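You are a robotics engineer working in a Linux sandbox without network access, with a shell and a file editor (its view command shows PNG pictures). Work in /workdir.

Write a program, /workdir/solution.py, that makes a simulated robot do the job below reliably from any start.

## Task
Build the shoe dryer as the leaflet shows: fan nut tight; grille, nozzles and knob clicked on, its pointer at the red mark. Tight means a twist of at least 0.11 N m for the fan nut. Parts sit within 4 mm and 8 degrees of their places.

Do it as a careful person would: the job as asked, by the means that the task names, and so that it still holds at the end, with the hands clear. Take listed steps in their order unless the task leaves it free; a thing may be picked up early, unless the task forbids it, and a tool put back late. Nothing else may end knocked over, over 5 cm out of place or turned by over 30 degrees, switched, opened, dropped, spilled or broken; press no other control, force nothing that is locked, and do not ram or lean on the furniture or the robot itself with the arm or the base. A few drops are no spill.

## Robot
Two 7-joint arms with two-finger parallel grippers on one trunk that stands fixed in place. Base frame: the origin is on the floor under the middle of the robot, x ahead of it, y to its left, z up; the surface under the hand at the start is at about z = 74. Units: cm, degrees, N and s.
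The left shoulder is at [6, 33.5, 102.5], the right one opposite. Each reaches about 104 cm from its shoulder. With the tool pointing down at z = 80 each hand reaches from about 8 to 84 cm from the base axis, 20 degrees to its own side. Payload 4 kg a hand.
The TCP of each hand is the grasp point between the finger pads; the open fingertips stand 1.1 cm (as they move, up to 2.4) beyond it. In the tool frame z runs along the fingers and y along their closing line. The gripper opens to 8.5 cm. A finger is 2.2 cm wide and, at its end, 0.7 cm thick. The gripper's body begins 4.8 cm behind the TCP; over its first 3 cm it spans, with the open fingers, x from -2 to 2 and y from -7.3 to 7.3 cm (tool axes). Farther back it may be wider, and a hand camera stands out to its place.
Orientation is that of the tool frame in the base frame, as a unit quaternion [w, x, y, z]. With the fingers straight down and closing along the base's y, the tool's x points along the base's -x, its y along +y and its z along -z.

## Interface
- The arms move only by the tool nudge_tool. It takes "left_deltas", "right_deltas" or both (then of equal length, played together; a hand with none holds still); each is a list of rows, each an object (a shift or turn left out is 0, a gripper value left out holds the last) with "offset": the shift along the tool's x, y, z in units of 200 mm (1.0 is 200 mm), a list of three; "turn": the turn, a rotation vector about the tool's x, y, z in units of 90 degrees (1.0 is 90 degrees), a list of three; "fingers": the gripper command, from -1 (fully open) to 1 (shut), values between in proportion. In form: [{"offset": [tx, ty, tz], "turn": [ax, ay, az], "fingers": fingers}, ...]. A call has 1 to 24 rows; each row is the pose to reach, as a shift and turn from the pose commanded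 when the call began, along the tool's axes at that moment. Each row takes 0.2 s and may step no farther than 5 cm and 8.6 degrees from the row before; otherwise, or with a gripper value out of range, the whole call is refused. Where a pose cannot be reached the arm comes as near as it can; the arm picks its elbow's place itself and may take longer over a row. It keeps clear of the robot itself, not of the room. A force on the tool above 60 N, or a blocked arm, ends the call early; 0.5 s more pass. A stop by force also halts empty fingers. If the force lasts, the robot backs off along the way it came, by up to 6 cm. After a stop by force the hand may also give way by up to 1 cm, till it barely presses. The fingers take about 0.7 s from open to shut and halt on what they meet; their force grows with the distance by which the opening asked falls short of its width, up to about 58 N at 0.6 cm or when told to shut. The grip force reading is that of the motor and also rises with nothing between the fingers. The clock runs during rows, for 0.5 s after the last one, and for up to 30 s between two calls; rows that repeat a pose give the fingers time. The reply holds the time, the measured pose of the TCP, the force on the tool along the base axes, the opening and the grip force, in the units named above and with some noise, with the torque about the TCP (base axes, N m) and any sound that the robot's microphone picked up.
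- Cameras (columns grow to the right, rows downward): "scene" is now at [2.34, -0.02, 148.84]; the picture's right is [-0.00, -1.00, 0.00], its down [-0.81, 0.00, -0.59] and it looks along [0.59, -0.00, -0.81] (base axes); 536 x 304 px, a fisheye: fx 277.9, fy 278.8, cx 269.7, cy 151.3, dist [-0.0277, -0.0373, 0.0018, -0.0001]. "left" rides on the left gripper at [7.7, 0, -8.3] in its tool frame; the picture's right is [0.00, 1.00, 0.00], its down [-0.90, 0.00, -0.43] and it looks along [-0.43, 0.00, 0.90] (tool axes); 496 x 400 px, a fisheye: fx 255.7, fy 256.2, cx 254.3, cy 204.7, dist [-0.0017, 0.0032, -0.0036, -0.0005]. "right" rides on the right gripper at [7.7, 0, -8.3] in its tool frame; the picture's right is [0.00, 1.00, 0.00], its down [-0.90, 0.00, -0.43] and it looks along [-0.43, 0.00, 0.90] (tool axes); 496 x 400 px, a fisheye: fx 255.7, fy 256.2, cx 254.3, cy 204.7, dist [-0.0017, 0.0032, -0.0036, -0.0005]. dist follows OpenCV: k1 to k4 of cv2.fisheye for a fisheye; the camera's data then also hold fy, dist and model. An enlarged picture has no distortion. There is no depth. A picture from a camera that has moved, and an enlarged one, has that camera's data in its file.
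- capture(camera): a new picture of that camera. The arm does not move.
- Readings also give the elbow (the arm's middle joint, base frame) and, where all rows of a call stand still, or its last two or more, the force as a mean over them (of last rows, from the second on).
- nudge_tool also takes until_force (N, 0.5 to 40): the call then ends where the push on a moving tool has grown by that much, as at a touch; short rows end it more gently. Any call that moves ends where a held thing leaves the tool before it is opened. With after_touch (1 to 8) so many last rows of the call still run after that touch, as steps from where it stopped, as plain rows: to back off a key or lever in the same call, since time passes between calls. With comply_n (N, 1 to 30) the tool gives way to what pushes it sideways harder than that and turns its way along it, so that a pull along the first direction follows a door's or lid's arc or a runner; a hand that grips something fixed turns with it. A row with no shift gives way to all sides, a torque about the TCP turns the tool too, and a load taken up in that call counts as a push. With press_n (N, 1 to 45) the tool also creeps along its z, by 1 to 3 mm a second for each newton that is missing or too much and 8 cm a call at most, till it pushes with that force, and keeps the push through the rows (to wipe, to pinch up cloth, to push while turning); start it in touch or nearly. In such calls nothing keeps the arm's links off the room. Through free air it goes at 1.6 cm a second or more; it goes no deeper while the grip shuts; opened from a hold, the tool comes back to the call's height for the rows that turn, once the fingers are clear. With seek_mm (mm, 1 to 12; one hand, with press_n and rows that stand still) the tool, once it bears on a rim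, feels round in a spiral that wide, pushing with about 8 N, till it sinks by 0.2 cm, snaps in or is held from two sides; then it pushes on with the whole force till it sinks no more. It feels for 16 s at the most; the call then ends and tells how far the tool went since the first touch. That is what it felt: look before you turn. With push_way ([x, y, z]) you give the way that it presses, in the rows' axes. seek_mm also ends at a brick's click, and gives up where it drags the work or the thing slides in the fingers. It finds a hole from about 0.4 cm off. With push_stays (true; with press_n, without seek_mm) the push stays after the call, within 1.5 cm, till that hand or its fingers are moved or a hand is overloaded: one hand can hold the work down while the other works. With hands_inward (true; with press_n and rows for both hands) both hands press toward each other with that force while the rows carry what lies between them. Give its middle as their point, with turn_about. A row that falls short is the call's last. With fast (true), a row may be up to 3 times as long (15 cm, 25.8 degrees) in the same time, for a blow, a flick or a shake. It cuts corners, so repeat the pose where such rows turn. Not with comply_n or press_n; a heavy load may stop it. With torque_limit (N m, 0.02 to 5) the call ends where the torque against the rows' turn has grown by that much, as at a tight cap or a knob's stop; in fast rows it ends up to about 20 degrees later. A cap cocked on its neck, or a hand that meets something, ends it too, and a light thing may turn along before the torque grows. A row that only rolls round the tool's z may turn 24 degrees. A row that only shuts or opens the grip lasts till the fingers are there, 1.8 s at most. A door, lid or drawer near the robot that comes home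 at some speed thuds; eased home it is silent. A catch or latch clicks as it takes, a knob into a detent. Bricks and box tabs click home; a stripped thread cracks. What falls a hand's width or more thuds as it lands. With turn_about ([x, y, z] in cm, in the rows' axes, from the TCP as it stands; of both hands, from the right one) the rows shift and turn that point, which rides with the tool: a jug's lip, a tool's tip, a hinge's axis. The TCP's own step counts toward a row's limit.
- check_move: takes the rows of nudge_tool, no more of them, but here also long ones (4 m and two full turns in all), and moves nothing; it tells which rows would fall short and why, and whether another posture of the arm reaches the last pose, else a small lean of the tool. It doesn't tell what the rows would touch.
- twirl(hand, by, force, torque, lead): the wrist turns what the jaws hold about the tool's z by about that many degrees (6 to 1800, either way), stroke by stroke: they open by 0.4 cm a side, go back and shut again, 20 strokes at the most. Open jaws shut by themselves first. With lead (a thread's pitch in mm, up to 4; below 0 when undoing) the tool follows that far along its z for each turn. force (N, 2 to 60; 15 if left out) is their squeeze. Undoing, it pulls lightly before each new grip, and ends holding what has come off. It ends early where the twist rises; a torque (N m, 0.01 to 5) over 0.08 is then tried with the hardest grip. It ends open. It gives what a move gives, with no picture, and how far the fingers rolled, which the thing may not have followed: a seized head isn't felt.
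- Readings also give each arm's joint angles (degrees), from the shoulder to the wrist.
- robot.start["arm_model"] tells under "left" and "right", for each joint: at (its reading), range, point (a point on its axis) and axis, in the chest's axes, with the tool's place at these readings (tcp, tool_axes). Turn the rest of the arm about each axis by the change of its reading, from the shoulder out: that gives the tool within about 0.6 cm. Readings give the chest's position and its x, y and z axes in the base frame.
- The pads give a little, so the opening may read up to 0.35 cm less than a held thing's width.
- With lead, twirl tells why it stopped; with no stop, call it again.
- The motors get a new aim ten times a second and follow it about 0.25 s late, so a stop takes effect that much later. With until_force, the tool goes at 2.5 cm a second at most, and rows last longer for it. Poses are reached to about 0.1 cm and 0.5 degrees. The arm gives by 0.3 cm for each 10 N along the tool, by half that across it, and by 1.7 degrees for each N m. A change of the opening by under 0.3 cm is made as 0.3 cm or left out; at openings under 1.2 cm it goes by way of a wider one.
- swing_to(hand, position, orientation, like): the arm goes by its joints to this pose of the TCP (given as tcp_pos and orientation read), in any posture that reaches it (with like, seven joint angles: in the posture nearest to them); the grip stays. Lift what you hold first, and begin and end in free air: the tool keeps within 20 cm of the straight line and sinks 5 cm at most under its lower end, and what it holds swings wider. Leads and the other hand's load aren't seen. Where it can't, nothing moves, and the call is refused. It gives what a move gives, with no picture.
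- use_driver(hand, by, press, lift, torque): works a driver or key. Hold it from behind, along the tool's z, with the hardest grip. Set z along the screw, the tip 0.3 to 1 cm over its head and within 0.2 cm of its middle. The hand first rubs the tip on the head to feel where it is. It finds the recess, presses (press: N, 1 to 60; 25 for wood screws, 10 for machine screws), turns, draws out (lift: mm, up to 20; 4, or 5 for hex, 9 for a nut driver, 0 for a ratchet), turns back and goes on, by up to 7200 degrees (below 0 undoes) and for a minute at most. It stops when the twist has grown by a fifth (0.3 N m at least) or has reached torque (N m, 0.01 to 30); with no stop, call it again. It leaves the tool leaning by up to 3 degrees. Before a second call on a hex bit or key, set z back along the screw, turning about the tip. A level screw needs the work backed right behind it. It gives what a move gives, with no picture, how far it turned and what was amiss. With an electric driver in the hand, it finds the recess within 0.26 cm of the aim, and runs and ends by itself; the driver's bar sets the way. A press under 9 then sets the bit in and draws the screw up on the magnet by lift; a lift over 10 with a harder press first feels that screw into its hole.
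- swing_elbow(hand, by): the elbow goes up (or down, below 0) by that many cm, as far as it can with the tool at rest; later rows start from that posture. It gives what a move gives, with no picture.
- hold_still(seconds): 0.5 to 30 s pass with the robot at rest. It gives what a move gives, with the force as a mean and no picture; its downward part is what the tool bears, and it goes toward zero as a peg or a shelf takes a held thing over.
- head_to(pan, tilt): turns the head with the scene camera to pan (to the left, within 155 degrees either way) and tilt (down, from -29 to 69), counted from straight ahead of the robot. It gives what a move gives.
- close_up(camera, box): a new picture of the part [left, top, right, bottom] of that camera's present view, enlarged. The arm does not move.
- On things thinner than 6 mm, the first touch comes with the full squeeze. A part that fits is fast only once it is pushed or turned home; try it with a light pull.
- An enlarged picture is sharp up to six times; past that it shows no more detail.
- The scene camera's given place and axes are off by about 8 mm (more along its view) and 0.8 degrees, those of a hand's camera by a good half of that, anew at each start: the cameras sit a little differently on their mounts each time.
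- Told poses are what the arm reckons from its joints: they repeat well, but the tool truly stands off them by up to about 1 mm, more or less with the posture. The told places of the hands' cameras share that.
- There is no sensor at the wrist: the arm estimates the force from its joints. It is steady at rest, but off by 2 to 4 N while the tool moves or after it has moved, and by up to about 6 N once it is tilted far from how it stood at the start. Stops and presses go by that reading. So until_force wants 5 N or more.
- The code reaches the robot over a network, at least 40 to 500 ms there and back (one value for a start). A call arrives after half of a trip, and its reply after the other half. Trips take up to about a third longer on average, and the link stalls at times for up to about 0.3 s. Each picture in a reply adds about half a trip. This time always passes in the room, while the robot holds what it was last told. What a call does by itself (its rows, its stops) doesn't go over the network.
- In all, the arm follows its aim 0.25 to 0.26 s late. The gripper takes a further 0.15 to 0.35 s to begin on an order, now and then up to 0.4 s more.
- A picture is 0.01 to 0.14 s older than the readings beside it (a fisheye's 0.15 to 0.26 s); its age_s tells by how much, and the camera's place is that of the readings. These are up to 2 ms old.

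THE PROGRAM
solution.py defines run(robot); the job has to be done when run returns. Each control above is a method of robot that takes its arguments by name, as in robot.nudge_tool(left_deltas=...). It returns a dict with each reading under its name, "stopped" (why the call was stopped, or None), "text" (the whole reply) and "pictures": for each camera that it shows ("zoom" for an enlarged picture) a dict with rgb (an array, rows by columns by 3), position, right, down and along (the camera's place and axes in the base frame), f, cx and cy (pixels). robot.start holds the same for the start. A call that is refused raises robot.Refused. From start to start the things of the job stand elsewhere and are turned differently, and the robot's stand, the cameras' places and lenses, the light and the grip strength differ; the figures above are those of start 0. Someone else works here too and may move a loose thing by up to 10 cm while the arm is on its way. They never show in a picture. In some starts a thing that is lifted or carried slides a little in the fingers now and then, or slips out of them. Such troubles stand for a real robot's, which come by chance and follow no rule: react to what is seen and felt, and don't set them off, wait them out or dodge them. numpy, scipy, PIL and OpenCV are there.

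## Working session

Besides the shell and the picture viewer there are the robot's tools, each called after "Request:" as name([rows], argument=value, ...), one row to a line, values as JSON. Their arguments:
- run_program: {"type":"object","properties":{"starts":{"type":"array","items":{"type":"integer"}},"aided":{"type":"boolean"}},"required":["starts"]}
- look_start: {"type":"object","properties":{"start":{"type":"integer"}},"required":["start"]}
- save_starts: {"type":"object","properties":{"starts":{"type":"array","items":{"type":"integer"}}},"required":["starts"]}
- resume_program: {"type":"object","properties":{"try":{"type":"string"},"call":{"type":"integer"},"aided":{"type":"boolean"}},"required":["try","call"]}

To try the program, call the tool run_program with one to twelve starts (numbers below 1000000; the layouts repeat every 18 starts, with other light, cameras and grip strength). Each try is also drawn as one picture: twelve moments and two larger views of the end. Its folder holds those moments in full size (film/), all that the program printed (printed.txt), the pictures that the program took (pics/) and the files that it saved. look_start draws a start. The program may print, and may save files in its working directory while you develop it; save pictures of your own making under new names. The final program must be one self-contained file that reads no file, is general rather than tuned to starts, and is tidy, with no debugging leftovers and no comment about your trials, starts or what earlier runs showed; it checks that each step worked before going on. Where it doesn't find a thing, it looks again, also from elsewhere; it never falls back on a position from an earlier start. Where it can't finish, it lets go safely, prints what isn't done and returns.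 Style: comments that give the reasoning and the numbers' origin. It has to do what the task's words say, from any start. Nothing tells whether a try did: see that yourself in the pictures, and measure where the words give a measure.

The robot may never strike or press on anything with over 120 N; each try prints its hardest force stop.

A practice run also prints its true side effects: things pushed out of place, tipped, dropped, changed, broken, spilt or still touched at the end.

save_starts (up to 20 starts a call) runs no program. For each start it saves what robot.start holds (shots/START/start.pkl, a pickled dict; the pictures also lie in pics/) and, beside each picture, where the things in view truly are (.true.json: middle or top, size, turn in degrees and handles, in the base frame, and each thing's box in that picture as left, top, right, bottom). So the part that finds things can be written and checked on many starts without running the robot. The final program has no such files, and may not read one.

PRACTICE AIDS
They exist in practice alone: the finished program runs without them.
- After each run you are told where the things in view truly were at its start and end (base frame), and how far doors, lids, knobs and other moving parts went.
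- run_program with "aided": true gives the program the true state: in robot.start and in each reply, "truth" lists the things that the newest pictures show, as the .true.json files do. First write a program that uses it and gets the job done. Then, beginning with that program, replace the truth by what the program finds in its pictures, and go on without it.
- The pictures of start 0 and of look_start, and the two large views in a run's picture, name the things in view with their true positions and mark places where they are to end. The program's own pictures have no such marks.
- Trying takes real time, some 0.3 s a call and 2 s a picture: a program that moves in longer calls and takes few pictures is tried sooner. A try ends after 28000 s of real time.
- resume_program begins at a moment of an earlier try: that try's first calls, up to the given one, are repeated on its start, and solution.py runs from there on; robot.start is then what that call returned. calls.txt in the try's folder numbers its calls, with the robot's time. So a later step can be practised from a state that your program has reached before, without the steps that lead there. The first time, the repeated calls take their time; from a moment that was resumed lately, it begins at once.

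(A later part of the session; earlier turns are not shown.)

```bash
cd /workdir; md5sum solution.py dev/final_c.py; wc -l solution.py dev/src/*.py; ls runs | tail -15; cat dev/ends.py; python3 dev/ends.py runs/036_start20??
```

```text
8808c4778ad6263d230b383998699d40  solution.py
8808c4778ad6263d230b383998699d40  dev/final_c.py
  1789 solution.py
    18 dev/src/00_head.py
   228 dev/src/10_geometry.py
   186 dev/src/20_things.py
   294 dev/src/30_vision.py
   213 dev/src/40_arm.py
   405 dev/src/50_bench.py
   445 dev/src/60_job.py
  3578 total
035_start3002
035_start3003
035_start3004
035_start3005
035_start3006
036_start2020
036_start2021
036_start2022
036_start2023
036_start2024
036_start2025
036_start2026
036_start2027
036_start2028
036_start2029
import sys,glob
from PIL import Image, ImageDraw
runs=sys.argv[1:]; n=5
M=Image.new('RGB',(320*n,300*((len(runs)+n-1)//n)))
for i,r in enumerate(runs):
    im=Image.open(sorted(glob.glob(r+'/film/*.png'))[-1]).convert('RGB').crop((190,50,450,294)).resize((320,300),Image.LANCZOS)
    ImageDraw.Draw(im).text((4,4),r[-4:],fill='yellow'); M.paste(im,(320*(i%n),300*(i//n)))
M.save('/tmp/ends.png')
```

```bash
cd /workdir; cat runs/036_start2028/printed.txt | head -60; echo ------; cat runs/036_start2021/printed.txt | head -40; ls runs/036_start2028; ls runs/036_start2028/pics | wc -l
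```

```text
Trouble: the fingers did not get the fan wheel.
Trouble: a part slipped out of the fingers.
Trouble: no knob is to be seen.
Trouble: no knob is to be seen.
Trouble: no knob is to be seen.
Trouble: no knob is to be seen.
Trouble: no knob is to be seen.
Trouble: no knob is to be seen.
Trouble: no knob is to be seen.
Trouble: no knob is to be seen.
Trouble: no knob is to be seen.
Not done: 1 x knob not fitted, 1 x cartridge not fitted, 4 x strainer not fitted, 2 x long pipe not fitted, 2 x short pipe not fitted, 2 x blue nozzle not fitted, 2 x orange nozzle not fitted.
------
Trouble: the fan nut is not home.
Trouble: no fan nut is to be seen.
Trouble: no fan nut is to be seen.
Trouble: no fan nut is to be seen.
Trouble: no fan nut is to be seen.
The shoe dryer is built.
calls.txt
film
film.png
pics
printed.txt
solution.py
948
```

View /tmp/ends.png

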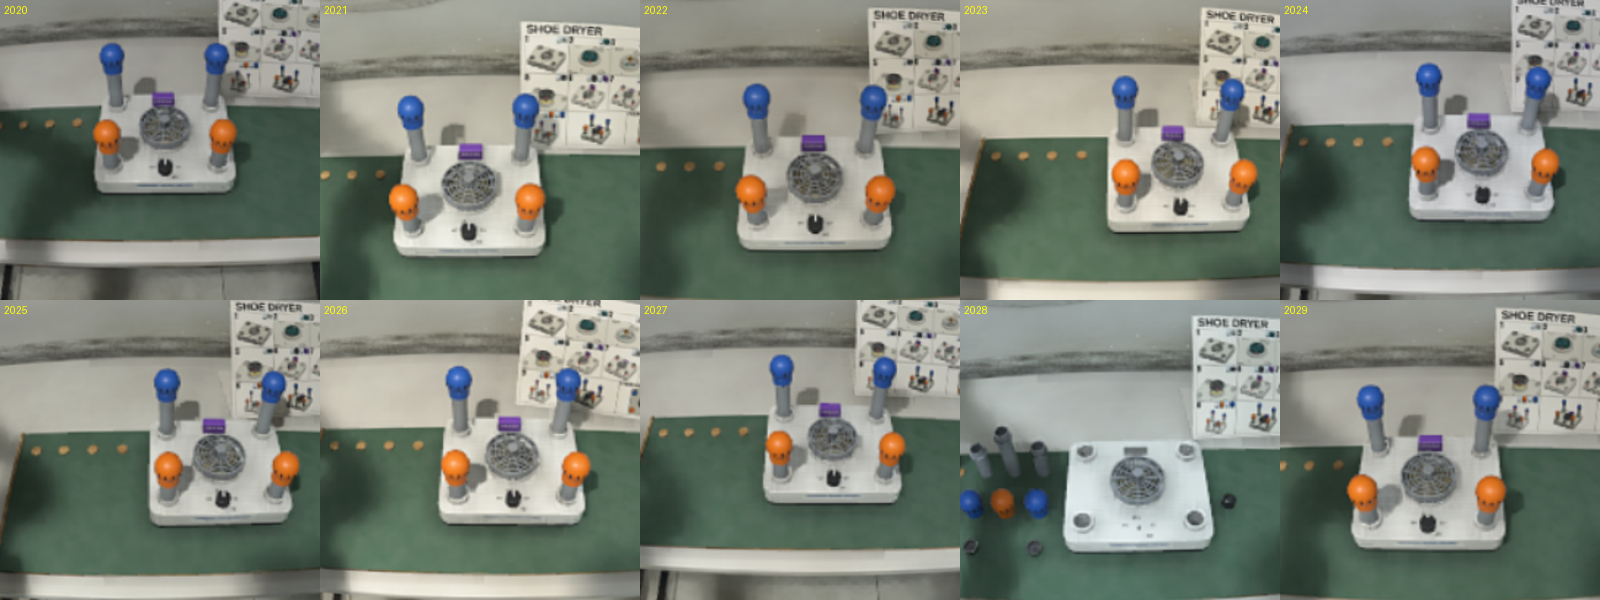

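```bash
cd /workdir; cat dev/src/50_bench.py
```

```text
# ---------------------------------------------------------------------------- the bench

def directions(tilts, step):
    """Turns that point z evenly all round, at each of these tilts."""
    return np.concatenate([spin(np.linspace(0, 360, int(360 * np.sin(np.radians(tilt)) / step) + 1, endpoint=False))
                           @ lean(tilt) for tilt in tilts])


def near(point, places):
    """Within 1 cm across and 2 cm in height, which pictures from above tell less well."""
    return any(length((point - place) * [1, 1, 0.5]) < 1 for place in places)


def twist(a, b):
    """By how much upright pose a is turned from b."""
    return wrap(heading(a.R[:, 0]) - heading(b.R[:, 0]))


def laden_balls(opening, load=None):
    """The hand's balls, with points on what it holds."""
    if load is None:
        return hand_balls(opening)
    points = load.hull[::len(load.hull) // 70 + 1]
    return np.r_[hand_balls(opening), np.c_[points, np.zeros(len(points))]]


@dataclass
class Plan:
    """How to take a part and where to leave it."""
    merit: float
    arm: Arm
    part: Thing
    grip: Grip
    grasp: Pose  # the tool in the part's frame
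    goal: Pose  # the part in the room


class Bench:
    """What stands on the table, as far as the pictures have shown it, and the ways between."""

    def __init__(self, dryer, obstacles):
        self.dryer, self.obstacles = Thing(DRYER, dryer), obstacles
        self.built, self.loose = {}, []
        self.bare = np.empty((0, 4))  # places on the board, and how far it is bare round them
        self.doubts = []  # places where a part was not as it had seemed from afar
        self.mishaps = []  # places of the hand when a part went missing
        self.touches = []  # places where the fingers met something unseen
        self.entered = set()  # steps whose part has been let go in its place

    def things(self, *left_out):
        return [t for t in (self.dryer, *self.obstacles, *self.built.values(), *self.loose) if t not in left_out]

    def level(self, height):
        return self.dryer.pose.p[2] + height

    def seat(self, step):
        return self.dryer.pose @ step.pose

    def stands(self, pose):
        return pose.tilt < 1 and abs(pose.p[2] - self.level(BOARD)) < 0.45

    def settle(self, part):
        """The board's height is better known than that of a part on it."""
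        gap = part.hull[:, 2].min() - self.level(BOARD)
        if abs(gap) < 0.45:
            part.pose = part.pose.raised(-gap)

    def pointer_is_off(self, part):
        return part.kind is KNOB and abs(twist(part.pose, self.dryer.pose)) > 8

    def looks_home(self, part, step):
        """One picture tells a height only to about 0.4 cm; the touch tells the rest."""
        return part and part.pose.tilt < 8 and part.middle[2] < self.level(step.seat) + part.shape.middle[2] + 0.7

    def sockets(self):
        return self.dryer.pose.outward(np.c_[SOCKETS, np.ones(4)])

    def move_dryer(self, pose):
        shift = pose @ self.dryer.pose.inverse()
        for thing in (self.dryer, *self.built.values()):
            thing.pose = shift @ thing.pose

    # ------------------------------------------------------------------------ finding

    def find_dryer(self, views, hiding=()):
        """Follows the dryer, which stands loose and may be pushed by 10 cm."""
        def refined(pose):
            others = [*self.built.values(), *hiding]
            return fit(DRYER, pose, views, shifts(0.4, yaw=1.5), others)

        found = refined(self.dryer.pose)
        if found.score < 0.45:
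            turns = spin(np.arange(-30, 31, 2)) @ self.dryer.pose.R
            self.move_dryer(search(DRYER, views, grid(self.dryer.pose.p, 12, 0.6), turns, 0.6)[0].pose)
            found = refined(self.dryer.pose)
        if found.score < 0.35:
            raise Trouble("the dryer is not to be seen")
        self.move_dryer(found.pose)

    def identify(self, kind, pose, views, freedom, others):
        """Fits a part, turned as its mark says; without its pointer an upright knob is no knob."""
        found = fit(kind.shape, pose, views, freedom, others)
        if kind.mark:
            pose, contrast = read_mark(kind, found.pose, views)
            if kind is KNOB and pose.tilt < 30:
                found = fit(kind.shape, pose, views, shifts(0.1, yaw=3), others)
                found.score += 0.3 if contrast > 0.4 else -0.3
            else:
                found.pose = pose
        return found

    def resolve(self, part, views):
        """Finds from close pictures just how a part lies, and which way up."""
        kind, step = part.kind, np.clip(100 / part.shape.size, 8, 20)
        low = np.r_[part.middle[:2], part.hull[:, 2].min()]
        places = np.concatenate([grid(low + z * UP, 2, 0.4) for z in np.arange(-1, 1.1, 0.4)])
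        # Any attitude may occur, but on its side is the commonest and the hardest to see.
        ranges = directions(np.linspace(0, 180, int(180 / step) + 1), step), directions([90], step / 2)
        poses = [part.pose] + [search(kind.shape, views, places, turns, 0.4, kind.tint, 1, True)[0].pose for turns in ranges]
        poses += [pose @ kind.shape.turned_over for pose in poses]
        freedom = shifts(0.4, z=0.4, tilt=step / 2, yaw=step / 2)
        return max((self.identify(kind, pose, views, freedom, self.things(part)) for pose in poses),
                   key=lambda f: f.support * (1 - f.pose.tilt / 2000))

    def confirm(self, part, views):
        """Tells whether a part lies as it was thought to, and corrects its pose."""
        kind, others, upright = part.kind, self.things(part), part.pose.tilt < 10
        freedom = shifts(0.8, z=0.03, yaw=5 * bool(kind.mark or not upright))
        found = fit(kind.shape, part.pose, views, freedom, others)
        # From afar a fallen part can pass for a standing one, but from close by little over half of its edges then agree.
        if found.score < (0.58 if self.stands(part.pose) and not near(part.pose.p, self.doubts) else 0.4):
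            return False
        if upright and kind is not CARTRIDGE:
            if fit(kind.shape, found.pose @ kind.shape.turned_over, views, freedom, others).support > found.support:
                return False
        if upright and kind is KNOB and abs(twist(read_mark(kind, found.pose, views)[0], found.pose)) > 8:
            return False
        part.pose = found.pose
        return True

    def may_rest(self, part):
        """A real part bears on something and overlaps nothing."""
        things = self.things()
        return (min(part.hull[:, 2].min() - self.level(BOARD), *(t.distance(part.hull).min() for t in things)) < 0.8
                and not any(part.overlaps(t) or t.overlaps(part) for t in things))

    def has_double(self, part):
        """An empty socket, or a drawing on the leaflet, shares about an eighth of a part's edges."""
        on_leaflet = any(t.shape is LEAFLET and t.distance(part.hull).min() < 3 for t in self.obstacles)
        return on_leaflet or near(part.middle, self.sockets())

    def admit(self, finds, least):
        """Takes, and returns, the best finds that are still wanted and leave room for one another."""
        before = len(self.loose)
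        for kind, found in sorted(finds, key=lambda f: -f[1].support):
            part = Thing(kind.shape, found.pose, kind)
            if self.missing()[kind] and found.score > least + 0.12 * self.has_double(part) and self.may_rest(part):
                self.loose.append(part)
        return self.loose[before:]

    def missing(self):
        return Counter(s.kind for s in STEPS if s not in self.built) - Counter(p.kind for p in self.loose)

    def ground(self, step):
        """Places round the dryer, as far as the table goes."""
        places = grid(self.dryer.pose.p, (34, 62), step)
        return places[self.dryer.distance(places - 3 * UP) > 0.5]

    def find_standing(self, views):
        """Looks for all that is not built in, upright on the board; gives the finds that are left in doubt."""
        def take(guesses, known, least):
            finds = [(kind, self.identify(kind, pose, views, shifts(0.45, z=0.3, yaw=8 * (kind is CARTRIDGE)),
                                          [thing for thing in known if thing.pose is not pose]))
                     for kind, pose in guesses if self.missing()[kind]]
            self.admit([(kind, f) for kind, f in finds if self.stands(f.pose) and not near(f.pose.p, self.doubts)
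                        and not self.has_double(Thing(kind.shape, f.pose))], least)
            return finds

        # What is still where it was comes before a look-alike elsewhere; a fallen part keeps its pose from close by.
        guesses, known = [(part.kind, part.pose) for part in self.loose], self.things()
        self.loose = [part for part in self.loose if not self.stands(part.pose) and not near(part.pose.p, self.doubts)
                      and fit(part.shape, part.pose, views, shifts(0.1), self.things(part)).score > 0.5]
        take(guesses, known, 0.5)
        places = self.ground(0.5) + BOARD * UP
        for kind, count in self.missing().items():
            turns = spin(np.arange(0, 180, 15 if kind is CARTRIDGE else 180))
            spare = 6 if kind is KNOB else 3  # the dark knob hardly stands out from the board
            guesses += [(kind, f.pose) for f in search(kind.shape, views, places, turns, 0.5, kind.tint, count + spare, True)]
        take(guesses, self.things(), 0.58)  # chance gives up to 0.4
        return take(guesses, self.things(), 0.47)  # this round knows what the last one's finds hide

    def find_fallen(self, views, leaning):
        """Tries the missing parts in the poses that they come to rest in by themselves, or leaning on something."""
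        top, known, finds = grid(self.dryer.pose.p, 15, 0.7), self.things(), []
        places = np.concatenate([self.ground(0.7) + (BOARD - 0.4) * UP] + [top + z * UP for z in np.arange(-3.5, 4, 0.9)])
        places = places[np.min([t.distance(places + UP) for t in known], axis=0) > 0.3]
        for kind in self.missing():
            step = np.clip(130 / kind.shape.size, 9, 25)
            turns = directions(np.arange(step, 180, step) if leaning else (0, 86, 180), step)
            if kind is CARTRIDGE:
                turns = np.concatenate([turns, turns @ spin(90)])
            freedom = shifts(0.5, z=0.5, tilt=step / 2, yaw=step / 2)
            finds += [(kind, self.identify(kind, rough.pose, views, freedom, known))
                      for rough in search(kind.shape, views, places, turns, 0.7, kind.tint, 10, True)]
        return finds

    def open_board(self, views, height):
        """A map of places at this height over the board, and through which of them a picture sees its green."""
        places = grid(self.dryer.pose.p + (BOARD + height) * UP, (30, 60), 0.5).reshape(121, -1, 3)
        green = [likeness(v, BOARD_TINT, v.project(places)) * v.contains(v.project(places)) for v in views]
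        return places, np.max(green, axis=0) > 0.4

    def find_spots(self, views):
        """From afar a small part shows few clear edges, but it leaves a spot on the board that nothing else explains."""
        def in_sight(view, points):
            lines = points + np.arange(-1.5, 20, 0.7)[:, None, None] * unit(view.pose.p - points)
            return view.shows(points) & (np.min([t.distance(lines) for t in self.things()], axis=(0, 1)) > 0.3)

        places, green = self.open_board(views, 1.1)
        nearby = ~green & (distance_transform_edt(~green) < 14)
        seen = np.zeros((len(views), *green.shape), bool)
        seen[:, nearby] = [in_sight(view, places[nearby]) for view in views]
        odd = 1.0 * seen.any(0)
        spots, finds = uniform_filter(odd, 3) * (uniform_filter(odd, 17) < 0.25), []  # 1.5 to 4 cm wide
        while spots.max() > 0.5:
            row, column = np.unravel_index(np.argmax(gaussian_filter(spots, 1.5)), spots.shape)
            spot, witnesses = places[row, column], [view for view, sees in zip(views, seen[:, row, column]) if sees]
            spots[length(places - spot) < 4] = 0
            for kind in self.missing():
                tints = [likeness(v, kind.tint, v.project(spot[None, None])) for v in witnesses]
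                if kind.shape.size < 5 and tints and np.median(tints) > 0.6:
                    finds.append((kind, Fit(Pose(spot - 1.1 * UP), 0.5, count=sum(v.pixel_size(spot) ** -2 for v in witnesses))))
        return finds

    def leads(self, views, doubtful):
        """Batches of finds to follow up, the likelier first, for as long as a part is missing."""
        resting = [*doubtful, *self.find_fallen(views, leaning=False)]
        yield resting
        if self.missing():
            yield self.find_spots(views)
        if self.missing():
            yield resting + self.find_fallen(views, leaning=True)

    def find_bare(self, views):
        places, green = self.open_board(views, 0)
        room = 0.5 * distance_transform_edt(green)
        self.bare = np.dstack([places, room])[room > 2]

    # ------------------------------------------------------------------------ planning

    @staticmethod
    def gaps(tools, balls, things, floor):
        """The room round each ball, for a stack of tool poses."""
        points = tools.outward(balls[:, :3])
        room = points[..., 2] - floor
        for thing in things:
            room = np.minimum(room, thing.distance(points))
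        return room - balls[:, 3]

    def route(self, arm, start, goal, balls, things, floor):
        """The lowest way that stays 2 cm clear of everything, or None if none is within reach."""
        straight = arm.way(start, goal)
        bow = np.outer(np.sin(np.linspace(0, np.pi, len(straight))), unit(np.cross(UP, goal.p - start.p)))
        ways = [Pose(straight.p + detour * bow, straight.R) for detour in (0, 6, -6, 12, -12, 20, -20)]
        if arm.load and arm.load.shape.size < 5:  # the fingers could not get it out of a socket: not over them
            ways.sort(key=lambda way: np.sum(length((way.p[:, None] - self.sockets())[..., :2]).min(0) < 4))
        lifts = np.arange(0, 30, 1.5)[:, None]
        for way in ways:
            blocked = self.gaps(way.raised(lifts), balls, things, floor).min(-1) < 2
            z = maximum_filter1d(way.p[:, 2] + (blocked * (lifts + 1.5)).max(0), 3)
            way = way.at_height(np.minimum(np.maximum.accumulate(z), np.maximum.accumulate(z[::-1])[::-1]))
            if arm.slack(way).min() > min(arm.slack(start), 0) - 1:
                return Pose.join([start[None], way, goal[None]])
        return None

    def viewpoint(self, arm, part, taken):
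        """A clear pose with a free sight of the part, from another side than the views taken."""
        slants = [(0, 0)] + [(22, toward) for toward in (0, 90, 180, 270)]
        tools = Pose.join([arm.vantage(part.middle, distance + part.shape.size / 2, roll, *slant)[None]
                           for distance, roll, slant in product((17, 25), range(-135, 136, 45), slants)])
        rays, others = (tools @ arm.camera).p - part.middle, self.things(part)
        lines = part.middle + np.linspace(0.1, 1, 19)[:, None, None] * rays
        sight = np.min([thing.distance(lines) for thing in others], axis=(0, 1))
        apart = np.min([length(unit(rays) - unit(v.pose.p - part.middle)) for v in taken] + [0 * sight + 0.7], axis=0)
        merit = np.minimum(sight, 2) / 2 + 3 * apart - length(rays) / 30 - np.abs(arm.posture(tools)[1][:, 6]) / 600
        room = self.gaps(tools, hand_balls(arm.width), self.things(), self.level(BOARD)).min(-1)
        return tools[np.argmax(merit - 10 * (room < 2) - 10 * (arm.slack(tools) < 0))]

    def rate(self, arms, tools, balls, things, floor):
        """How well each arm can come to each pose, work its fingers there and leave; -inf if it can't."""
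        way = Pose.join([tools.backed(np.array([[0], [2], [4], [7]])), tools.raised(np.array([[3], [7]]))])
        gaps = self.gaps(way, balls, things, floor).min(0)
        slack = np.array([arm.slack(way).min(0) for arm in arms])
        rolls = np.array([arm.posture(tools)[1][:, 6] for arm in arms])
        tilts = 180 - tools.tilt
        # Wanted: reach to spare, room round the hand, an easy wrist, an upright tool that closes level.
        merit = (np.minimum(slack, 6) / 4 - np.exp(-gaps / 0.7).sum(-1) / 3 - (rolls / 180) ** 2
                 - tilts / 25 - (tilts / 45) ** 2 - 8 * np.abs(tools.R[:, 2, 1]))
        return np.where((gaps.min(-1) > 0) & (slack > 0), merit, -np.inf)

    def plans(self, arms, part, grips, goals, keyed=False):
        """The best plan for each arm, grip and tilt.

        goals(grip, tilt) gives the poses in which the part may be left when it is held at the grip's first yaw.
        """
        others, board = self.things(part), self.level(BOARD)
        floor = np.clip(part.hull[:, 2].min(), self.level(TABLE), board)
        for grip, tilt in ((grip, tilt) for grip in grips for tilt in grip.tilts):
            grasps, places = grip.tools(tilt), goals(grip, tilt)
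            balls = np.r_[hand_balls(grip.opening), hand_balls(grip.width + 0.3)]
            on_part = self.gaps(grasps[0].backed(np.arange(5)), balls, [Thing(part.shape, Pose())], -np.inf).min() < 0
            if on_part or not len(places):
                continue
            take = self.rate(arms, part.pose @ grasps, balls, others, floor)
            leave = self.rate(arms, places @ grasps[0], balls, others, board)
            for arm, merits in zip(arms, take[:, :, None] + leave[:, None]):
                if keyed:  # left only in the turn that goes with its grasp
                    merits = np.where(np.eye(len(merits)), merits, -np.inf)
                a, b = np.unravel_index(np.argmax(merits), merits.shape)
                if merits[a, b] > -np.inf:
                    goal = places[b] @ grasps[0] @ grasps[a].inverse()
                    yield Plan(merits[a, b] - 4 * abs(grip.aside), arm, part, grip, grasps[a], goal)

    def fittings(self, arms, part, step):
        """Plans that bring a part to its place, if no other loose part lies in the way there."""
        seat = self.seat(step).raised(step.fall)
        arriving = Thing(part.shape, self.seat(step).raised(step.depth))
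        if any(arriving.overlaps(other) or other.overlaps(arriving) for other in self.loose if other is not part):
            return []
        return self.plans(arms, part, part.kind.grips, lambda grip, tilt: seat @ Pose(R=spin(np.array(grip.yaws) - grip.yaws[0])),
                          keyed=part.kind is KNOB)

    def restings(self, part, R):
        """The part in this attitude, turned all round, on a few roomy spots of bare board near it."""
        turns = spin(np.arange(0, 360, 30)) @ R
        hull = (part.shape.hull - part.shape.middle) @ R.T
        poses = Pose(-hull[:, 2].min() * UP, turns) @ Pose(-part.shape.middle)
        places, radius = self.bare[:, :3], length(hull[:, :2]).max()
        room = np.min([t.distance(places + 1.5 * UP) for t in self.things()], axis=0) - radius
        bare = self.bare[:, 3] - min(radius, 4)
        merit = np.minimum(room, 6) + np.minimum(bare, 2) - length(places - part.middle) / 8
        free, found = (room > 1) & (bare > 0), [poses[:0]]
        for other in self.loose:
            if other is not part and not self.stands(other.pose):  # the hand will need room there
                free &= length(places - other.middle) > 13
        while free.any() and len(found) < 9:
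            spot = places[free][np.argmax(merit[free])]
            found.append(Pose(spot) @ poses)
            free &= length(places - spot) > 7
        return Pose.join(found)

    def ease(self, arms, part, places, grip, grasps):
        """How well the part could be taken up again from each of these places."""
        room = hand_balls(grip.opening), self.things(part), self.level(BOARD)
        return np.max([self.rate(arms, places @ grasp, *room) for grasp in grasps], axis=(0, 1))

    def standings(self, arms, part):
        """Plans that stand a part upright on bare board, where it can be taken from above."""
        places, first = self.restings(part, np.eye(3)), part.kind.grips[0]
        places = places[self.ease(arms, part, places, first, first.tools(0)[::4]) > -np.inf]
        grips = [replace(grip, tilts=Grip.tilts) for grip in part.kind.grips]
        grips += [grip.slanted(30, 45, 60, 75) for grip in part.kind.waists if part.pose.tilt > 40]
        return self.plans(arms, part, grips, lambda grip, tilt: places)

    def layings(self, arms, part):
        """Plans that lay a part on its side, at such a place and turn that it can then be stood up."""
        @cache
        def easy(grip, side):
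            places = self.restings(part, lean(-90 * side) @ spin(-grip.yaws[0]))
            ease = self.ease(arms, part, places, grip, (grip.tools(45 * side)[0], grip.tools(-45 * side)[len(grip.yaws) // 2]))
            return places[ease > ease.max(initial=-np.inf) - 1.5]

        for waist in part.kind.waists if part.pose.tilt > 40 else ():
            grip = replace(waist, height=part.shape.top - waist.height) if part.pose.tilt > 135 else waist
            yield from self.plans(arms, part, [grip.slanted(*range(45, 151, 15))], lambda _, tilt: easy(waist, np.sign(tilt)))

    def movings(self, arms, part):
        """Plans that only bring a part out into the open as it lies, gripped across, corner to corner or end to end."""
        grips = [replace(waist, height=part.shape.top / 2, width=np.abs(spin(roll)[0, :2]) @ (waist.width, part.shape.top),
                         tilts=(tilt,), roll=roll, aside=aside)
                 for waist, aside in product(part.kind.waists, (0, 0.6, -0.6))
                 for tilt, roll in ((0, 0), (180, 0), *product([90], range(0, 180, 30)))]
        return self.plans(arms, part, [grip for grip in grips if grip.width < 7.6],
                          lambda grip, tilt: self.restings(part, DOWN_AXES @ grip.tools(tilt).R[0].T))

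    def shifting(self, arms, parts):
        """A plan that brings one of these parts a step nearer to where it can be fitted from, or None."""
        neighbours = [other for other in self.loose if other not in parts
                      and any(other.distance(part.middle[None] + 5 * UP) < 8 for part in parts)]
        for chosen, planner in product((parts, neighbours), (self.standings, self.layings, self.movings)):
            plan = self.best(plan for part in chosen for plan in planner(arms, part))
            if plan:
                return plan
        return None

    def best(self, plans):
        """The best of the plans whose part can also be carried all the way."""
        for plan in sorted(plans, key=lambda plan: -plan.merit):
            balls = laden_balls(plan.grip.width, Thing(plan.part.shape, plan.grasp.inverse()))
            start, goal = ((pose @ plan.grasp).raised(3) for pose in (plan.part.pose, plan.goal))
            if self.route(plan.arm, start, goal, balls, self.things(plan.part), self.level(LOW)):
                return plan
        return None
```

```bash
cd /workdir; cat dev/src/60_job.py
```

```text
# ---------------------------------------------------------------------------- the job

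class Job:
    """Takes the steps in order; after any trouble it looks the bench over and goes on from there."""

    def __init__(self, robot):
        self.robot, readings = robot, dict(robot.start)
        self.arms = [Arm(robot, side, readings) for side in ("left", "right")]
        self.bench = None
        self.plan = None  # for the part in work

    # ------------------------------------------------------------------------ moving

    def go(self, arm, goal, height=LOW):
        """Goes round all that is known, and over the given height in case something has been moved."""
        bench = self.bench
        room = laden_balls(arm.width, arm.load), bench.things(), bench.level(height)
        hubs = (arm.vantage(bench.dryer.pose.p, 35, roll) for roll in (0, 90, -90))
        for stops in ([arm.pose, goal], *([arm.pose, hub, goal] for hub in (*hubs, arm.park))):
            legs = [bench.route(arm, start, end, *room) for start, end in zip(stops, stops[1:])]
            if all(legs):
                break
        else:
            raise Trouble(f"no clear way for the {arm.side} arm")
        reply = arm.follow(Pose.join(legs), 2.5 if arm.load else 4.5)
        if reply["stopped"] or length(arm.pose.p - goal.p) > 1.5:
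            raise Trouble(f"the {arm.side} arm was held up")

    def park(self, arm):
        if length(arm.pose.p - arm.park.p) > 2:
            self.go(arm, arm.park, HIGH)
        if arm.twisted:
            arm.swing(arm.park)

    def travel(self, arm, goal, height=LOW):
        for other in self.arms:
            if other is not arm or arm.twisted and not arm.load:
                self.park(other)
        self.go(arm, goal, height)

    # ------------------------------------------------------------------------ looking

    def look_ahead(self):
        """Finds the dryer and the leaflet roughly, with the head; the table is at about 74."""
        for pan, tilt in ((0, 55), (20, 48), (-20, 48), (0, 65)):
            self.robot.head_to(pan=pan, tilt=tilt)
            pictures = [self.robot.close_up(camera="scene", box=box)["pictures"]["zoom"]
                        for box in ([150, 50, 390, 250], [130, 20, 440, 270])]
            close, wide = (View(picture, Pose(), (0, 0), np.empty((0, 4))) for picture in pictures)
            places = np.concatenate([grid(np.array([55, 0, 74 - TABLE + z]), (20, 28), 0.8) for z in (-2, 0, 2)])
            found = search(DRYER, [close], places, spin(np.arange(0, 180, 4)), 0.8)[0]
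            for _ in range(3):  # the camera may be off by more than one fit makes up for
                found = fit_either_way(found.pose, [close], shifts(0.6, z=0.6, tilt=1, yaw=3))
            if found.score > 0.45:
                table = found.pose.p[2] + TABLE  # as this camera sees it; heights are what it tells worst
                places = grid(np.array([80, 0, table]), (25, 60), 1)
                card = search(LEAFLET, [wide], places, spin(np.arange(-20, 21, 3)) @ lean(31), 1, resting=True)[0]
                dryer = Pose(found.pose.p, spin(heading(found.pose.R[:, 0]))).raised(74 - table)
                return Bench(dryer, [Thing(LEAFLET, card.pose.raised(74 - table))] if card.score > 0.4 else [])
        raise Trouble("the dryer is not to be seen")

    def overview(self, arm, out=0):
        """Pictures of the arm's half of the table, from over the tallest part; out widens the round."""
        views = []
        for x, y in ((-13, 14), (-13 - out, 38 + out), (7 + out, 38 + out), (7 + out, 14 - out)):
            target = self.bench.dryer.pose.p + (x, y * arm.sign, BOARD)
            self.travel(arm, arm.vantage(target, 41), HIGH)
            views.append(arm.view())
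        return views

    def tune_camera(self, arm, views):
        """Learns the camera's errors of place and colour from the dryer, seen from all round."""
        bench, close = self.bench, []
        for how in ((30, 135), (24, 45, 18, 90), (20, 0, 20), (24, -45, 18, -90), (30, -135)):
            self.travel(arm, arm.vantage(bench.dryer.pose.p, *how))
            close.append(arm.view())
        mount, pose, agreeing = calibrate(close + views, bench.dryer.pose)
        if agreeing < 5 or length(mount.p) > 3:
            raise Trouble(f"the {arm.side} camera's pictures of the dryer disagree")
        arm.mount = mount
        bench.move_dryer(fit_either_way(pose, close, shifts(0.01)).pose)
        plate = pose.outward(patch((-2, 0, 2), (-11, -9, 9, 11), [0]))
        arm.white = np.median(np.concatenate([sample(v.tint, v.project(plate)[None])[0][v.shows(plate)] for v in close]), axis=0)
        for view in views:
            view.tint -= np.float32(arm.white)

    def begin(self):
        for arm in self.arms:
            arm.grip(0)
            arm.swing(arm.park)
        self.bench, views = self.look_ahead(), []
        for arm in self.arms:
            own = self.overview(arm)
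            self.tune_camera(arm, own)
            views += own
        self.bench.find_dryer(views)
        self.follow_up(views, self.bench.find_standing(views))
        self.bench.find_bare(views)

    def survey(self, step):
        """Finds everything anew; a part that is wanted and not seen is sought in its place and farther out."""
        bench, views = self.bench, []
        for out in (0, 14):
            for arm in self.arms:
                arm.grip(0)
                views += self.overview(arm, out)
            bench.find_dryer(views)
            doubtful = bench.find_standing(views)
            if (bench.missing()[step.kind] or step in bench.entered) and not out:
                self.attempt(self.try_place, step)
            for place in reversed(bench.mishaps):
                if bench.missing() and not out:
                    with suppress(Trouble):
                        self.follow_up(self.close_views(Thing(ZONE, Pose(place).at_height(bench.level(0)))))
            self.follow_up(views, doubtful)
            if not bench.missing()[step.kind]:
                break
        bench.mishaps = bench.mishaps[-2:] if bench.missing() else []
        bench.find_bare(views)

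    def follow_up(self, views, doubtful=()):
        """Looks from close by at whatever may be one of the parts that do not stand plainly on the board."""
        bench, tried = self.bench, defaultdict(list)
        for finds in bench.leads(views, doubtful):
            for _ in range(3):
                fresh = [(kind, f) for kind, f in finds if not near(Thing(kind.shape, f.pose).middle, tried[kind])]
                for part in bench.admit(fresh, 0.45):
                    tried[part.kind].append(part.middle)
                    closer = []
                    with suppress(Trouble):
                        closer = [(part.kind, self.examine(part))]
                    bench.loose.remove(part)
                    bench.admit(closer, 0.55)

    def close_views(self, thing):
        """Pictures from three sides."""
        arm, views = min(self.arms, key=lambda arm: length(arm.shoulder - thing.middle)), []
        for _ in range(3):
            self.travel(arm, self.bench.viewpoint(arm, thing, views))
            views.append(arm.view(thing.middle + patch(*[(-1, 1)] * 3) * (thing.shape.size / 3 + 1.5)))
        return views

    def examine(self, part):
        return self.bench.resolve(part, self.close_views(part))

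    # ------------------------------------------------------------------------ taking

    def pick(self, plan):
        """Takes a last look from over the part, grips it, and checks the width."""
        arm, part, bench, name = plan.arm, plan.part, self.bench, plan.part.kind.name
        self.plan = plan
        arm.grip(plan.grip.opening)
        self.travel(arm, (part.pose @ plan.grasp).backed(7))
        if not bench.confirm(part, [arm.view(part.hull)]):
            bench.doubts.append(part.pose.p)
            raise Trouble(f"the {name} is not as it was seen")
        tool = part.pose @ plan.grasp
        arm.move(tool.backed(6.5), rest=0)
        arm.feel(tool)
        short = tool.inward(arm.pose.p)
        if length(short) > 0.3:
            if near(arm.pose.p, bench.touches):  # a second time: no picture has shown what is there
                bench.obstacles += [Thing(BUMP, Pose(tip)) for tip in arm.pose.outward(hand_balls(arm.width)[[0, 1, 13, 14], :3])]
            bench.touches.append(arm.pose.p)
            arm.move(tool.backed(7))
            raise Trouble(f"the fingers met something beside the {name}")
        arm.grip(0)
        if abs(arm.width - plan.grip.width + 0.1) > 0.4:
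            bench.doubts.append(part.pose.p)
            arm.grip(plan.grip.opening)
            arm.move(tool.backed(7))
            raise Trouble(f"the fingers did not get the {name}")
        # The pads centre the part between them; only along them does the tool's own miss remain.
        arm.load = Thing(part.shape, Pose(-short * [1, 0, 1]) @ plan.grasp.inverse(), part.kind)
        bench.loose = [other for other in bench.loose if other is not part]

    def carry(self, plan, goal):
        """Lifts the part off its peg or out from between its neighbours, and brings it to the goal."""
        arm = plan.arm
        arm.move(arm.pose.raised(2), step=0.8, rest=0)
        if arm.read("contact_force")[2] < -12:  # a part weighs next to nothing, one end of the dryer 17 N
            arm.move(plan.part.pose @ plan.grasp, step=0.4)
            self.let_go(plan)
            raise Trouble(f"the {plan.part.kind.name} is stuck fast")
        self.travel(arm, goal @ arm.load.pose.inverse())
        if arm.width < plan.grip.width - 0.7:
            arm.load = arm.load if arm.width > 0.4 else None
            raise Trouble(f"the {plan.part.kind.name} slipped in the fingers")

    def see_load(self, plan, view):
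        """A held part can slide along the fingers and tip between them; this finds out how it sits."""
        arm, kind = plan.arm, plan.part.kind
        tool = arm.pose
        freedom = shifts(0.2, 0.12, 0.7) @ np.kron(np.eye(2), tool.R.T)
        freedom = np.r_[freedom, [np.r_[0, 0, 0, 6 * tool.R[:, 1]]]]
        if kind is KNOB:
            freedom = np.r_[freedom, shifts(0, yaw=4)]
        found = fit(kind.shape, tool @ arm.load.pose, [view], freedom, pivot=plan.grip.height * UP)
        if found.score > 0.35:
            arm.load.pose = tool.inverse() @ found.pose
        return arm.held

    def let_go(self, plan):
        arm, part = plan.arm, plan.arm.held
        arm.grip(min(plan.grip.width + 1, 8.5))
        arm.load = None
        arm.move(arm.pose.backed(7), step=1.5)
        return part

    def set_down(self, plan, goal):
        """Leaves the held part standing or lying at the goal."""
        arm = plan.arm
        self.carry(plan, goal.raised(3.5))
        self.see_load(plan, arm.view(arm.held.hull))
        tool = goal @ arm.load.pose.inverse()
        arm.move(tool.raised(2), step=1)
        arm.feel(tool.raised(-0.5), force=6)
        if arm.pose.p[2] > tool.p[2] + 0.3:  # the force reading of a tilted tool can stop it in free air
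            arm.feel(tool.raised(-0.5), force=6)
        self.bench.loose.append(self.let_go(plan))

    # ------------------------------------------------------------------------ fitting

    def aim(self, plan, step):
        """Sees the held part and its place in one picture, so that the camera's errors cancel."""
        arm, bench = plan.arm, self.bench
        spun = bench.seat(step).inverse() @ plan.goal
        view = arm.view(np.r_[arm.held.hull, bench.seat(step).at_height(bench.level(0)).outward(patch((-7, 7), (-7, 7), [0]))])
        part = self.see_load(plan, view)
        found = fit(DRYER, bench.dryer.pose, [view], shifts(0.4, yaw=0.3), [part, *bench.things(bench.dryer)], step.pose.p)
        if found.score < 0.33:
            raise Trouble("the dryer is not where it was seen")
        bench.move_dryer(found.pose)
        seat = bench.seat(step)
        if step.at in SOCKETS:  # these fits leave under 1 mm, so the socket is fitted alone, or its pipe, which has some play
            pipe = next((pipe for below, pipe in bench.built.items() if below.at == step.at and below.kind in PIPES), None)
            host = pipe or Thing(SOCKET, seat.at_height(bench.level(0)))
            freedom = shifts(0.05, tilt=1) if pipe else shifts(0.15, z=0.2)
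            pose = fit(host.shape, host.pose, [view], freedom, [part, *bench.things(host, bench.dryer)], np.zeros(3)).pose
            seat = Pose(pose.p + pose.axis * host.shape.top, seat.R).at_height(seat.p[2])
        tool = seat @ Pose(R=spun.R) @ arm.load.pose.inverse()
        if step.fall and bench.gaps(tool.raised(step.fall), hand_balls(arm.width), [bench.dryer], -np.inf).min() < -0.05:
            raise Trouble(f"the {step.kind.name} has slid too deep between the fingers")
        return tool

    def insert(self, arm, step, tool):
        """Puts the held part into its place, and tells whether it is home; tool is the pose that would seat it."""
        def proud():
            return arm.pose.p[2] - tool.p[2]

        arm.move(tool.raised(step.depth + 0.7), step=1)
        reply = arm.feel(tool.raised(step.fall - 0.5))
        clicked = heard_click(reply)
        if step.kind is NUT:
            arm.screw(90, 0.05)  # so that the thread has it
            return False
        if step.push and proud() > step.depth - 0.25:  # not a strainer: dragged about, it tips between the fingers
            clicked |= heard_click(arm.nudge([{}] * 2, press_n=10, seek_mm=4, push_way=list(-arm.pose.R[2])))
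        if step.push and not clicked:
            clicked = arm.lean_on(step.push, tool.p[2] - 0.6)
        if proud() > (step.fall + 0.1 if step.fall else step.depth - 0.12):
            raise Trouble(f"the {step.kind.name} does not go in")
        if step.fall and not reply["stopped"]:  # under load the arm bends aside, which would cock the part as it is let go
            arm.move(arm.pose.raised(proud() - step.fall + 0.5))
        return clicked or not step.clicks and (not step.push or -0.45 < proud() < 0.3)

    def inspect(self, plan, step):
        """The part as a picture shows it in its place or on the way in, or None."""
        bench, kind = self.bench, step.kind
        poses = Pose(bench.seat(step).p, plan.goal.R).raised(np.arange(0, step.depth + 0.3, 0.7))
        view = plan.arm.view(poses.outward(kind.shape.hull).reshape(-1, 3))

        def best(poses, tilt):
            freedom = shifts(0.1, z=0.6, tilt=tilt)
            return max((bench.identify(kind, pose, [view], freedom, bench.things()) for pose in poses), key=lambda f: f.score)

        found = best(poses[:2] if step.fall else poses, tilt=1.0 * (kind in PIPES))
        if found.score < 0.7:  # it may be cocked; a freer fit always gains a little, so it has to gain a tenth
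            cocked = best(poses, tilt=12)
            found = cocked if cocked.score > max(found.score + 0.1, 0.55) else found
        return Thing(kind.shape, found.pose, kind) if found.score > 0.52 else None

    def tighten(self, plan):
        """Runs the nut down with a new, central grip; 0.15 N m is a third over what is asked."""
        self.pick(plan)
        seated = plan.goal @ plan.grasp  # any lower, the pads would take the fan's hub too
        tight = plan.arm.screw(1800, 0.15, calls=5, floor=seated.p[2])  # the thread takes about six turns
        self.let_go(plan)
        if not tight:
            raise Trouble("the nut does not come tight")

    def press(self, arm, step, hard):
        """Pushes on the part's top with the fingertips, which can't slide as a grip does; gives how proud it feels."""
        opening, R = step.kind.straddle, arm.pose.R
        arm.grip(opening)
        corner = np.array([-np.sign(R[2, 0]) * (abs(R[2, 0]) > 0.08), 0, tip_reach(opening)])  # the tips' lowest
        home = Pose(self.bench.seat(step).p + step.kind.shape.top * UP - R @ corner, R)
        arm.move(home.raised(step.depth + 1))
        clicked = heard_click(arm.feel(home.raised(-0.9)))
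        if hard and not clicked and (step.clicks or arm.pose.p[2] > home.p[2] + 0.3):
            clicked = arm.lean_on(50, home.p[2] - 0.6)  # push fits take up to 45 N
        proud = 0 if clicked else arm.pose.p[2] - home.p[2]
        arm.move(arm.pose.backed(7), step=1.5)
        return proud

    def poke(self, arm, step):
        """Levels a strainer that is cocked in its socket, so that it drops; opened 6 mm, the tips bear on its rim."""
        arm.grip(0.6)
        rim = Pose(self.bench.seat(step).raised(step.depth).p, arm.pose.R).backed(tip_reach(0.6))
        arm.move(rim.raised(2.5))
        arm.feel(rim.raised(-1.5))
        arm.lean_on(15, rim.p[2] - 1.8)  # deeper down the fingers are thicker than the socket
        arm.move(arm.pose.backed(8), step=1.5)

    def set_pointer(self, knob, step):
        """The knob turns freely on its shaft; this brings its pointer within 3 of the 8 degrees allowed."""
        bench = self.bench
        for _ in range(3):
            seat = bench.seat(step)
            knob.pose = seat @ Pose(R=spin(twist(knob.pose, seat)))
            plan = abs(twist(knob.pose, seat)) > 3 and bench.best(bench.fittings(self.arms, knob, step))
            if not plan:
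                break
            self.pick(plan)
            arm, shaft = plan.arm, Pose(knob.pose.p)
            turns = Pose(R=spin(np.linspace(0, twist(seat, knob.pose), 25)))
            arm.follow(shaft @ turns @ shaft.inverse() @ arm.pose, 1)
            turned = self.let_go(plan)
            knob = self.inspect(plan, step) or turned
        return knob

    def secure(self, plan, step, home):
        """Checks, by sight and touch, a part that was let go in its place, and brings it home if it isn't."""
        arm, bench = plan.arm, self.bench
        part, proud = self.inspect(plan, step), 0
        if part and step.kind is NUT:
            self.tighten(replace(plan, part=part))
            part = self.inspect(plan, step)
        if not (home and bench.looks_home(part, step)):
            if step.kind is not STRAINER:
                proud = self.press(arm, step, hard=part and step.push)
            elif part:
                self.poke(arm, step)
            part = self.inspect(plan, step)
        if bench.looks_home(part, step) and abs(proud) < 0.35:
            bench.built[step] = self.set_pointer(part, step) if step.kind is KNOB else part
        elif part and proud > -0.5:
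            bench.loose = [other for other in bench.loose if not other.overlaps(part)] + [part]
            part.pose = self.examine(part).pose  # it is to be lifted out and fitted anew

    def try_place(self, step):
        """A part may have been left in its place unfinished, or have fallen into it."""
        part = Thing(step.kind.shape, self.bench.seat(step).raised(step.fall), step.kind)
        plan = self.bench.best(self.bench.fittings(self.arms, part, step))
        if plan:
            self.travel(plan.arm, (plan.goal @ plan.grasp).backed(7), HIGH)
            self.secure(plan, step, home=step.kind is STRAINER)

    def install(self, plan, step):
        self.pick(plan)
        self.carry(plan, plan.goal.raised(7))  # from here the camera sees past the part into its place
        home = self.insert(plan.arm, step, self.aim(plan, step))
        self.bench.entered.add(step)
        self.let_go(plan)
        self.secure(plan, step, home)
        if step not in self.bench.built:
            raise Trouble(f"the {step.kind.name} is not home")

    # ------------------------------------------------------------------------ the order of work

    def advance(self, step):
        """Does the step, or moves a part so that it can be done."""
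        bench, kind = self.bench, step.kind
        parts = [part for part in bench.loose if part.kind is kind]
        if not parts:
            raise Trouble(f"no {kind.name} is to be seen")
        if step in bench.entered and bench.missing()[kind]:
            raise Trouble(f"a {kind.name} may be stuck in its place")
        for part in bench.loose:
            bench.settle(part)
        plan = bench.best(plan for part in parts if part.pose.tilt < 40 for plan in bench.fittings(self.arms, part, step))
        if plan:
            return self.install(plan, step)
        plan = bench.shifting(self.arms, parts)
        if not plan:
            raise Trouble(f"no {kind.name} can be gripped")
        self.pick(plan)
        self.set_down(plan, plan.goal)
        bench.loose[-1].pose = self.examine(bench.loose[-1]).pose  # it settles, and may roll

    def recover(self):
        """Puts a part that is still held back where it was taken, or else straight down; lets what fell come to rest."""
        plan = self.plan
        if plan:
            arm = plan.arm
            self.bench.mishaps.append(arm.pose.p)
            if arm.load:
                self.bench.doubts.append(plan.part.pose.p)
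                with suppress(Trouble):
                    self.set_down(plan, plan.part.pose)
            if arm.load:
                with suppress(Trouble):
                    arm.feel(arm.pose.raised(self.bench.level(TABLE) - arm.held.hull[:, 2].min()), force=6)
                    self.let_go(plan)
        self.robot.hold_still(seconds=3)

    def attempt(self, action, *arguments):
        """Tells whether the action went through; if not, the hands are made free."""
        try:
            action(*arguments)
        except (Trouble, ValueError) as trouble:  # the latter is how a fit fails that has nothing to go by
            print(f"Trouble: {trouble}.")
            self.recover()
            return False
        finally:
            self.plan = self.plan if any(arm.load for arm in self.arms) else None
        return True

    def work(self):
        if not any(self.attempt(self.begin) for _ in range(3)):
            return
        for step in STEPS:
            known = True  # whether the bench is as it was last seen
            for _ in range(10):
                known = known or self.attempt(self.survey, step)
                if known and step not in self.bench.built:
                    known = self.attempt(self.advance, step)
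                if step in self.bench.built:
                    break
            else:
                return


def run(robot):
    job = Job(robot)
    job.work()
    for arm in job.arms if job.bench else ():
        job.attempt(job.park, arm)
    built = job.bench.built if job.bench else {}
    unfitted = Counter(step.kind.name for step in STEPS if step not in built)
    faults = [f"{count} x {name} not fitted" for name, count in unfitted.items()]
    faults += ["the knob's pointer is off the mark" for part in built.values() if job.bench.pointer_is_off(part)]
    print(f"Not done: {', '.join(faults)}." if faults else "The shoe dryer is built.")
```

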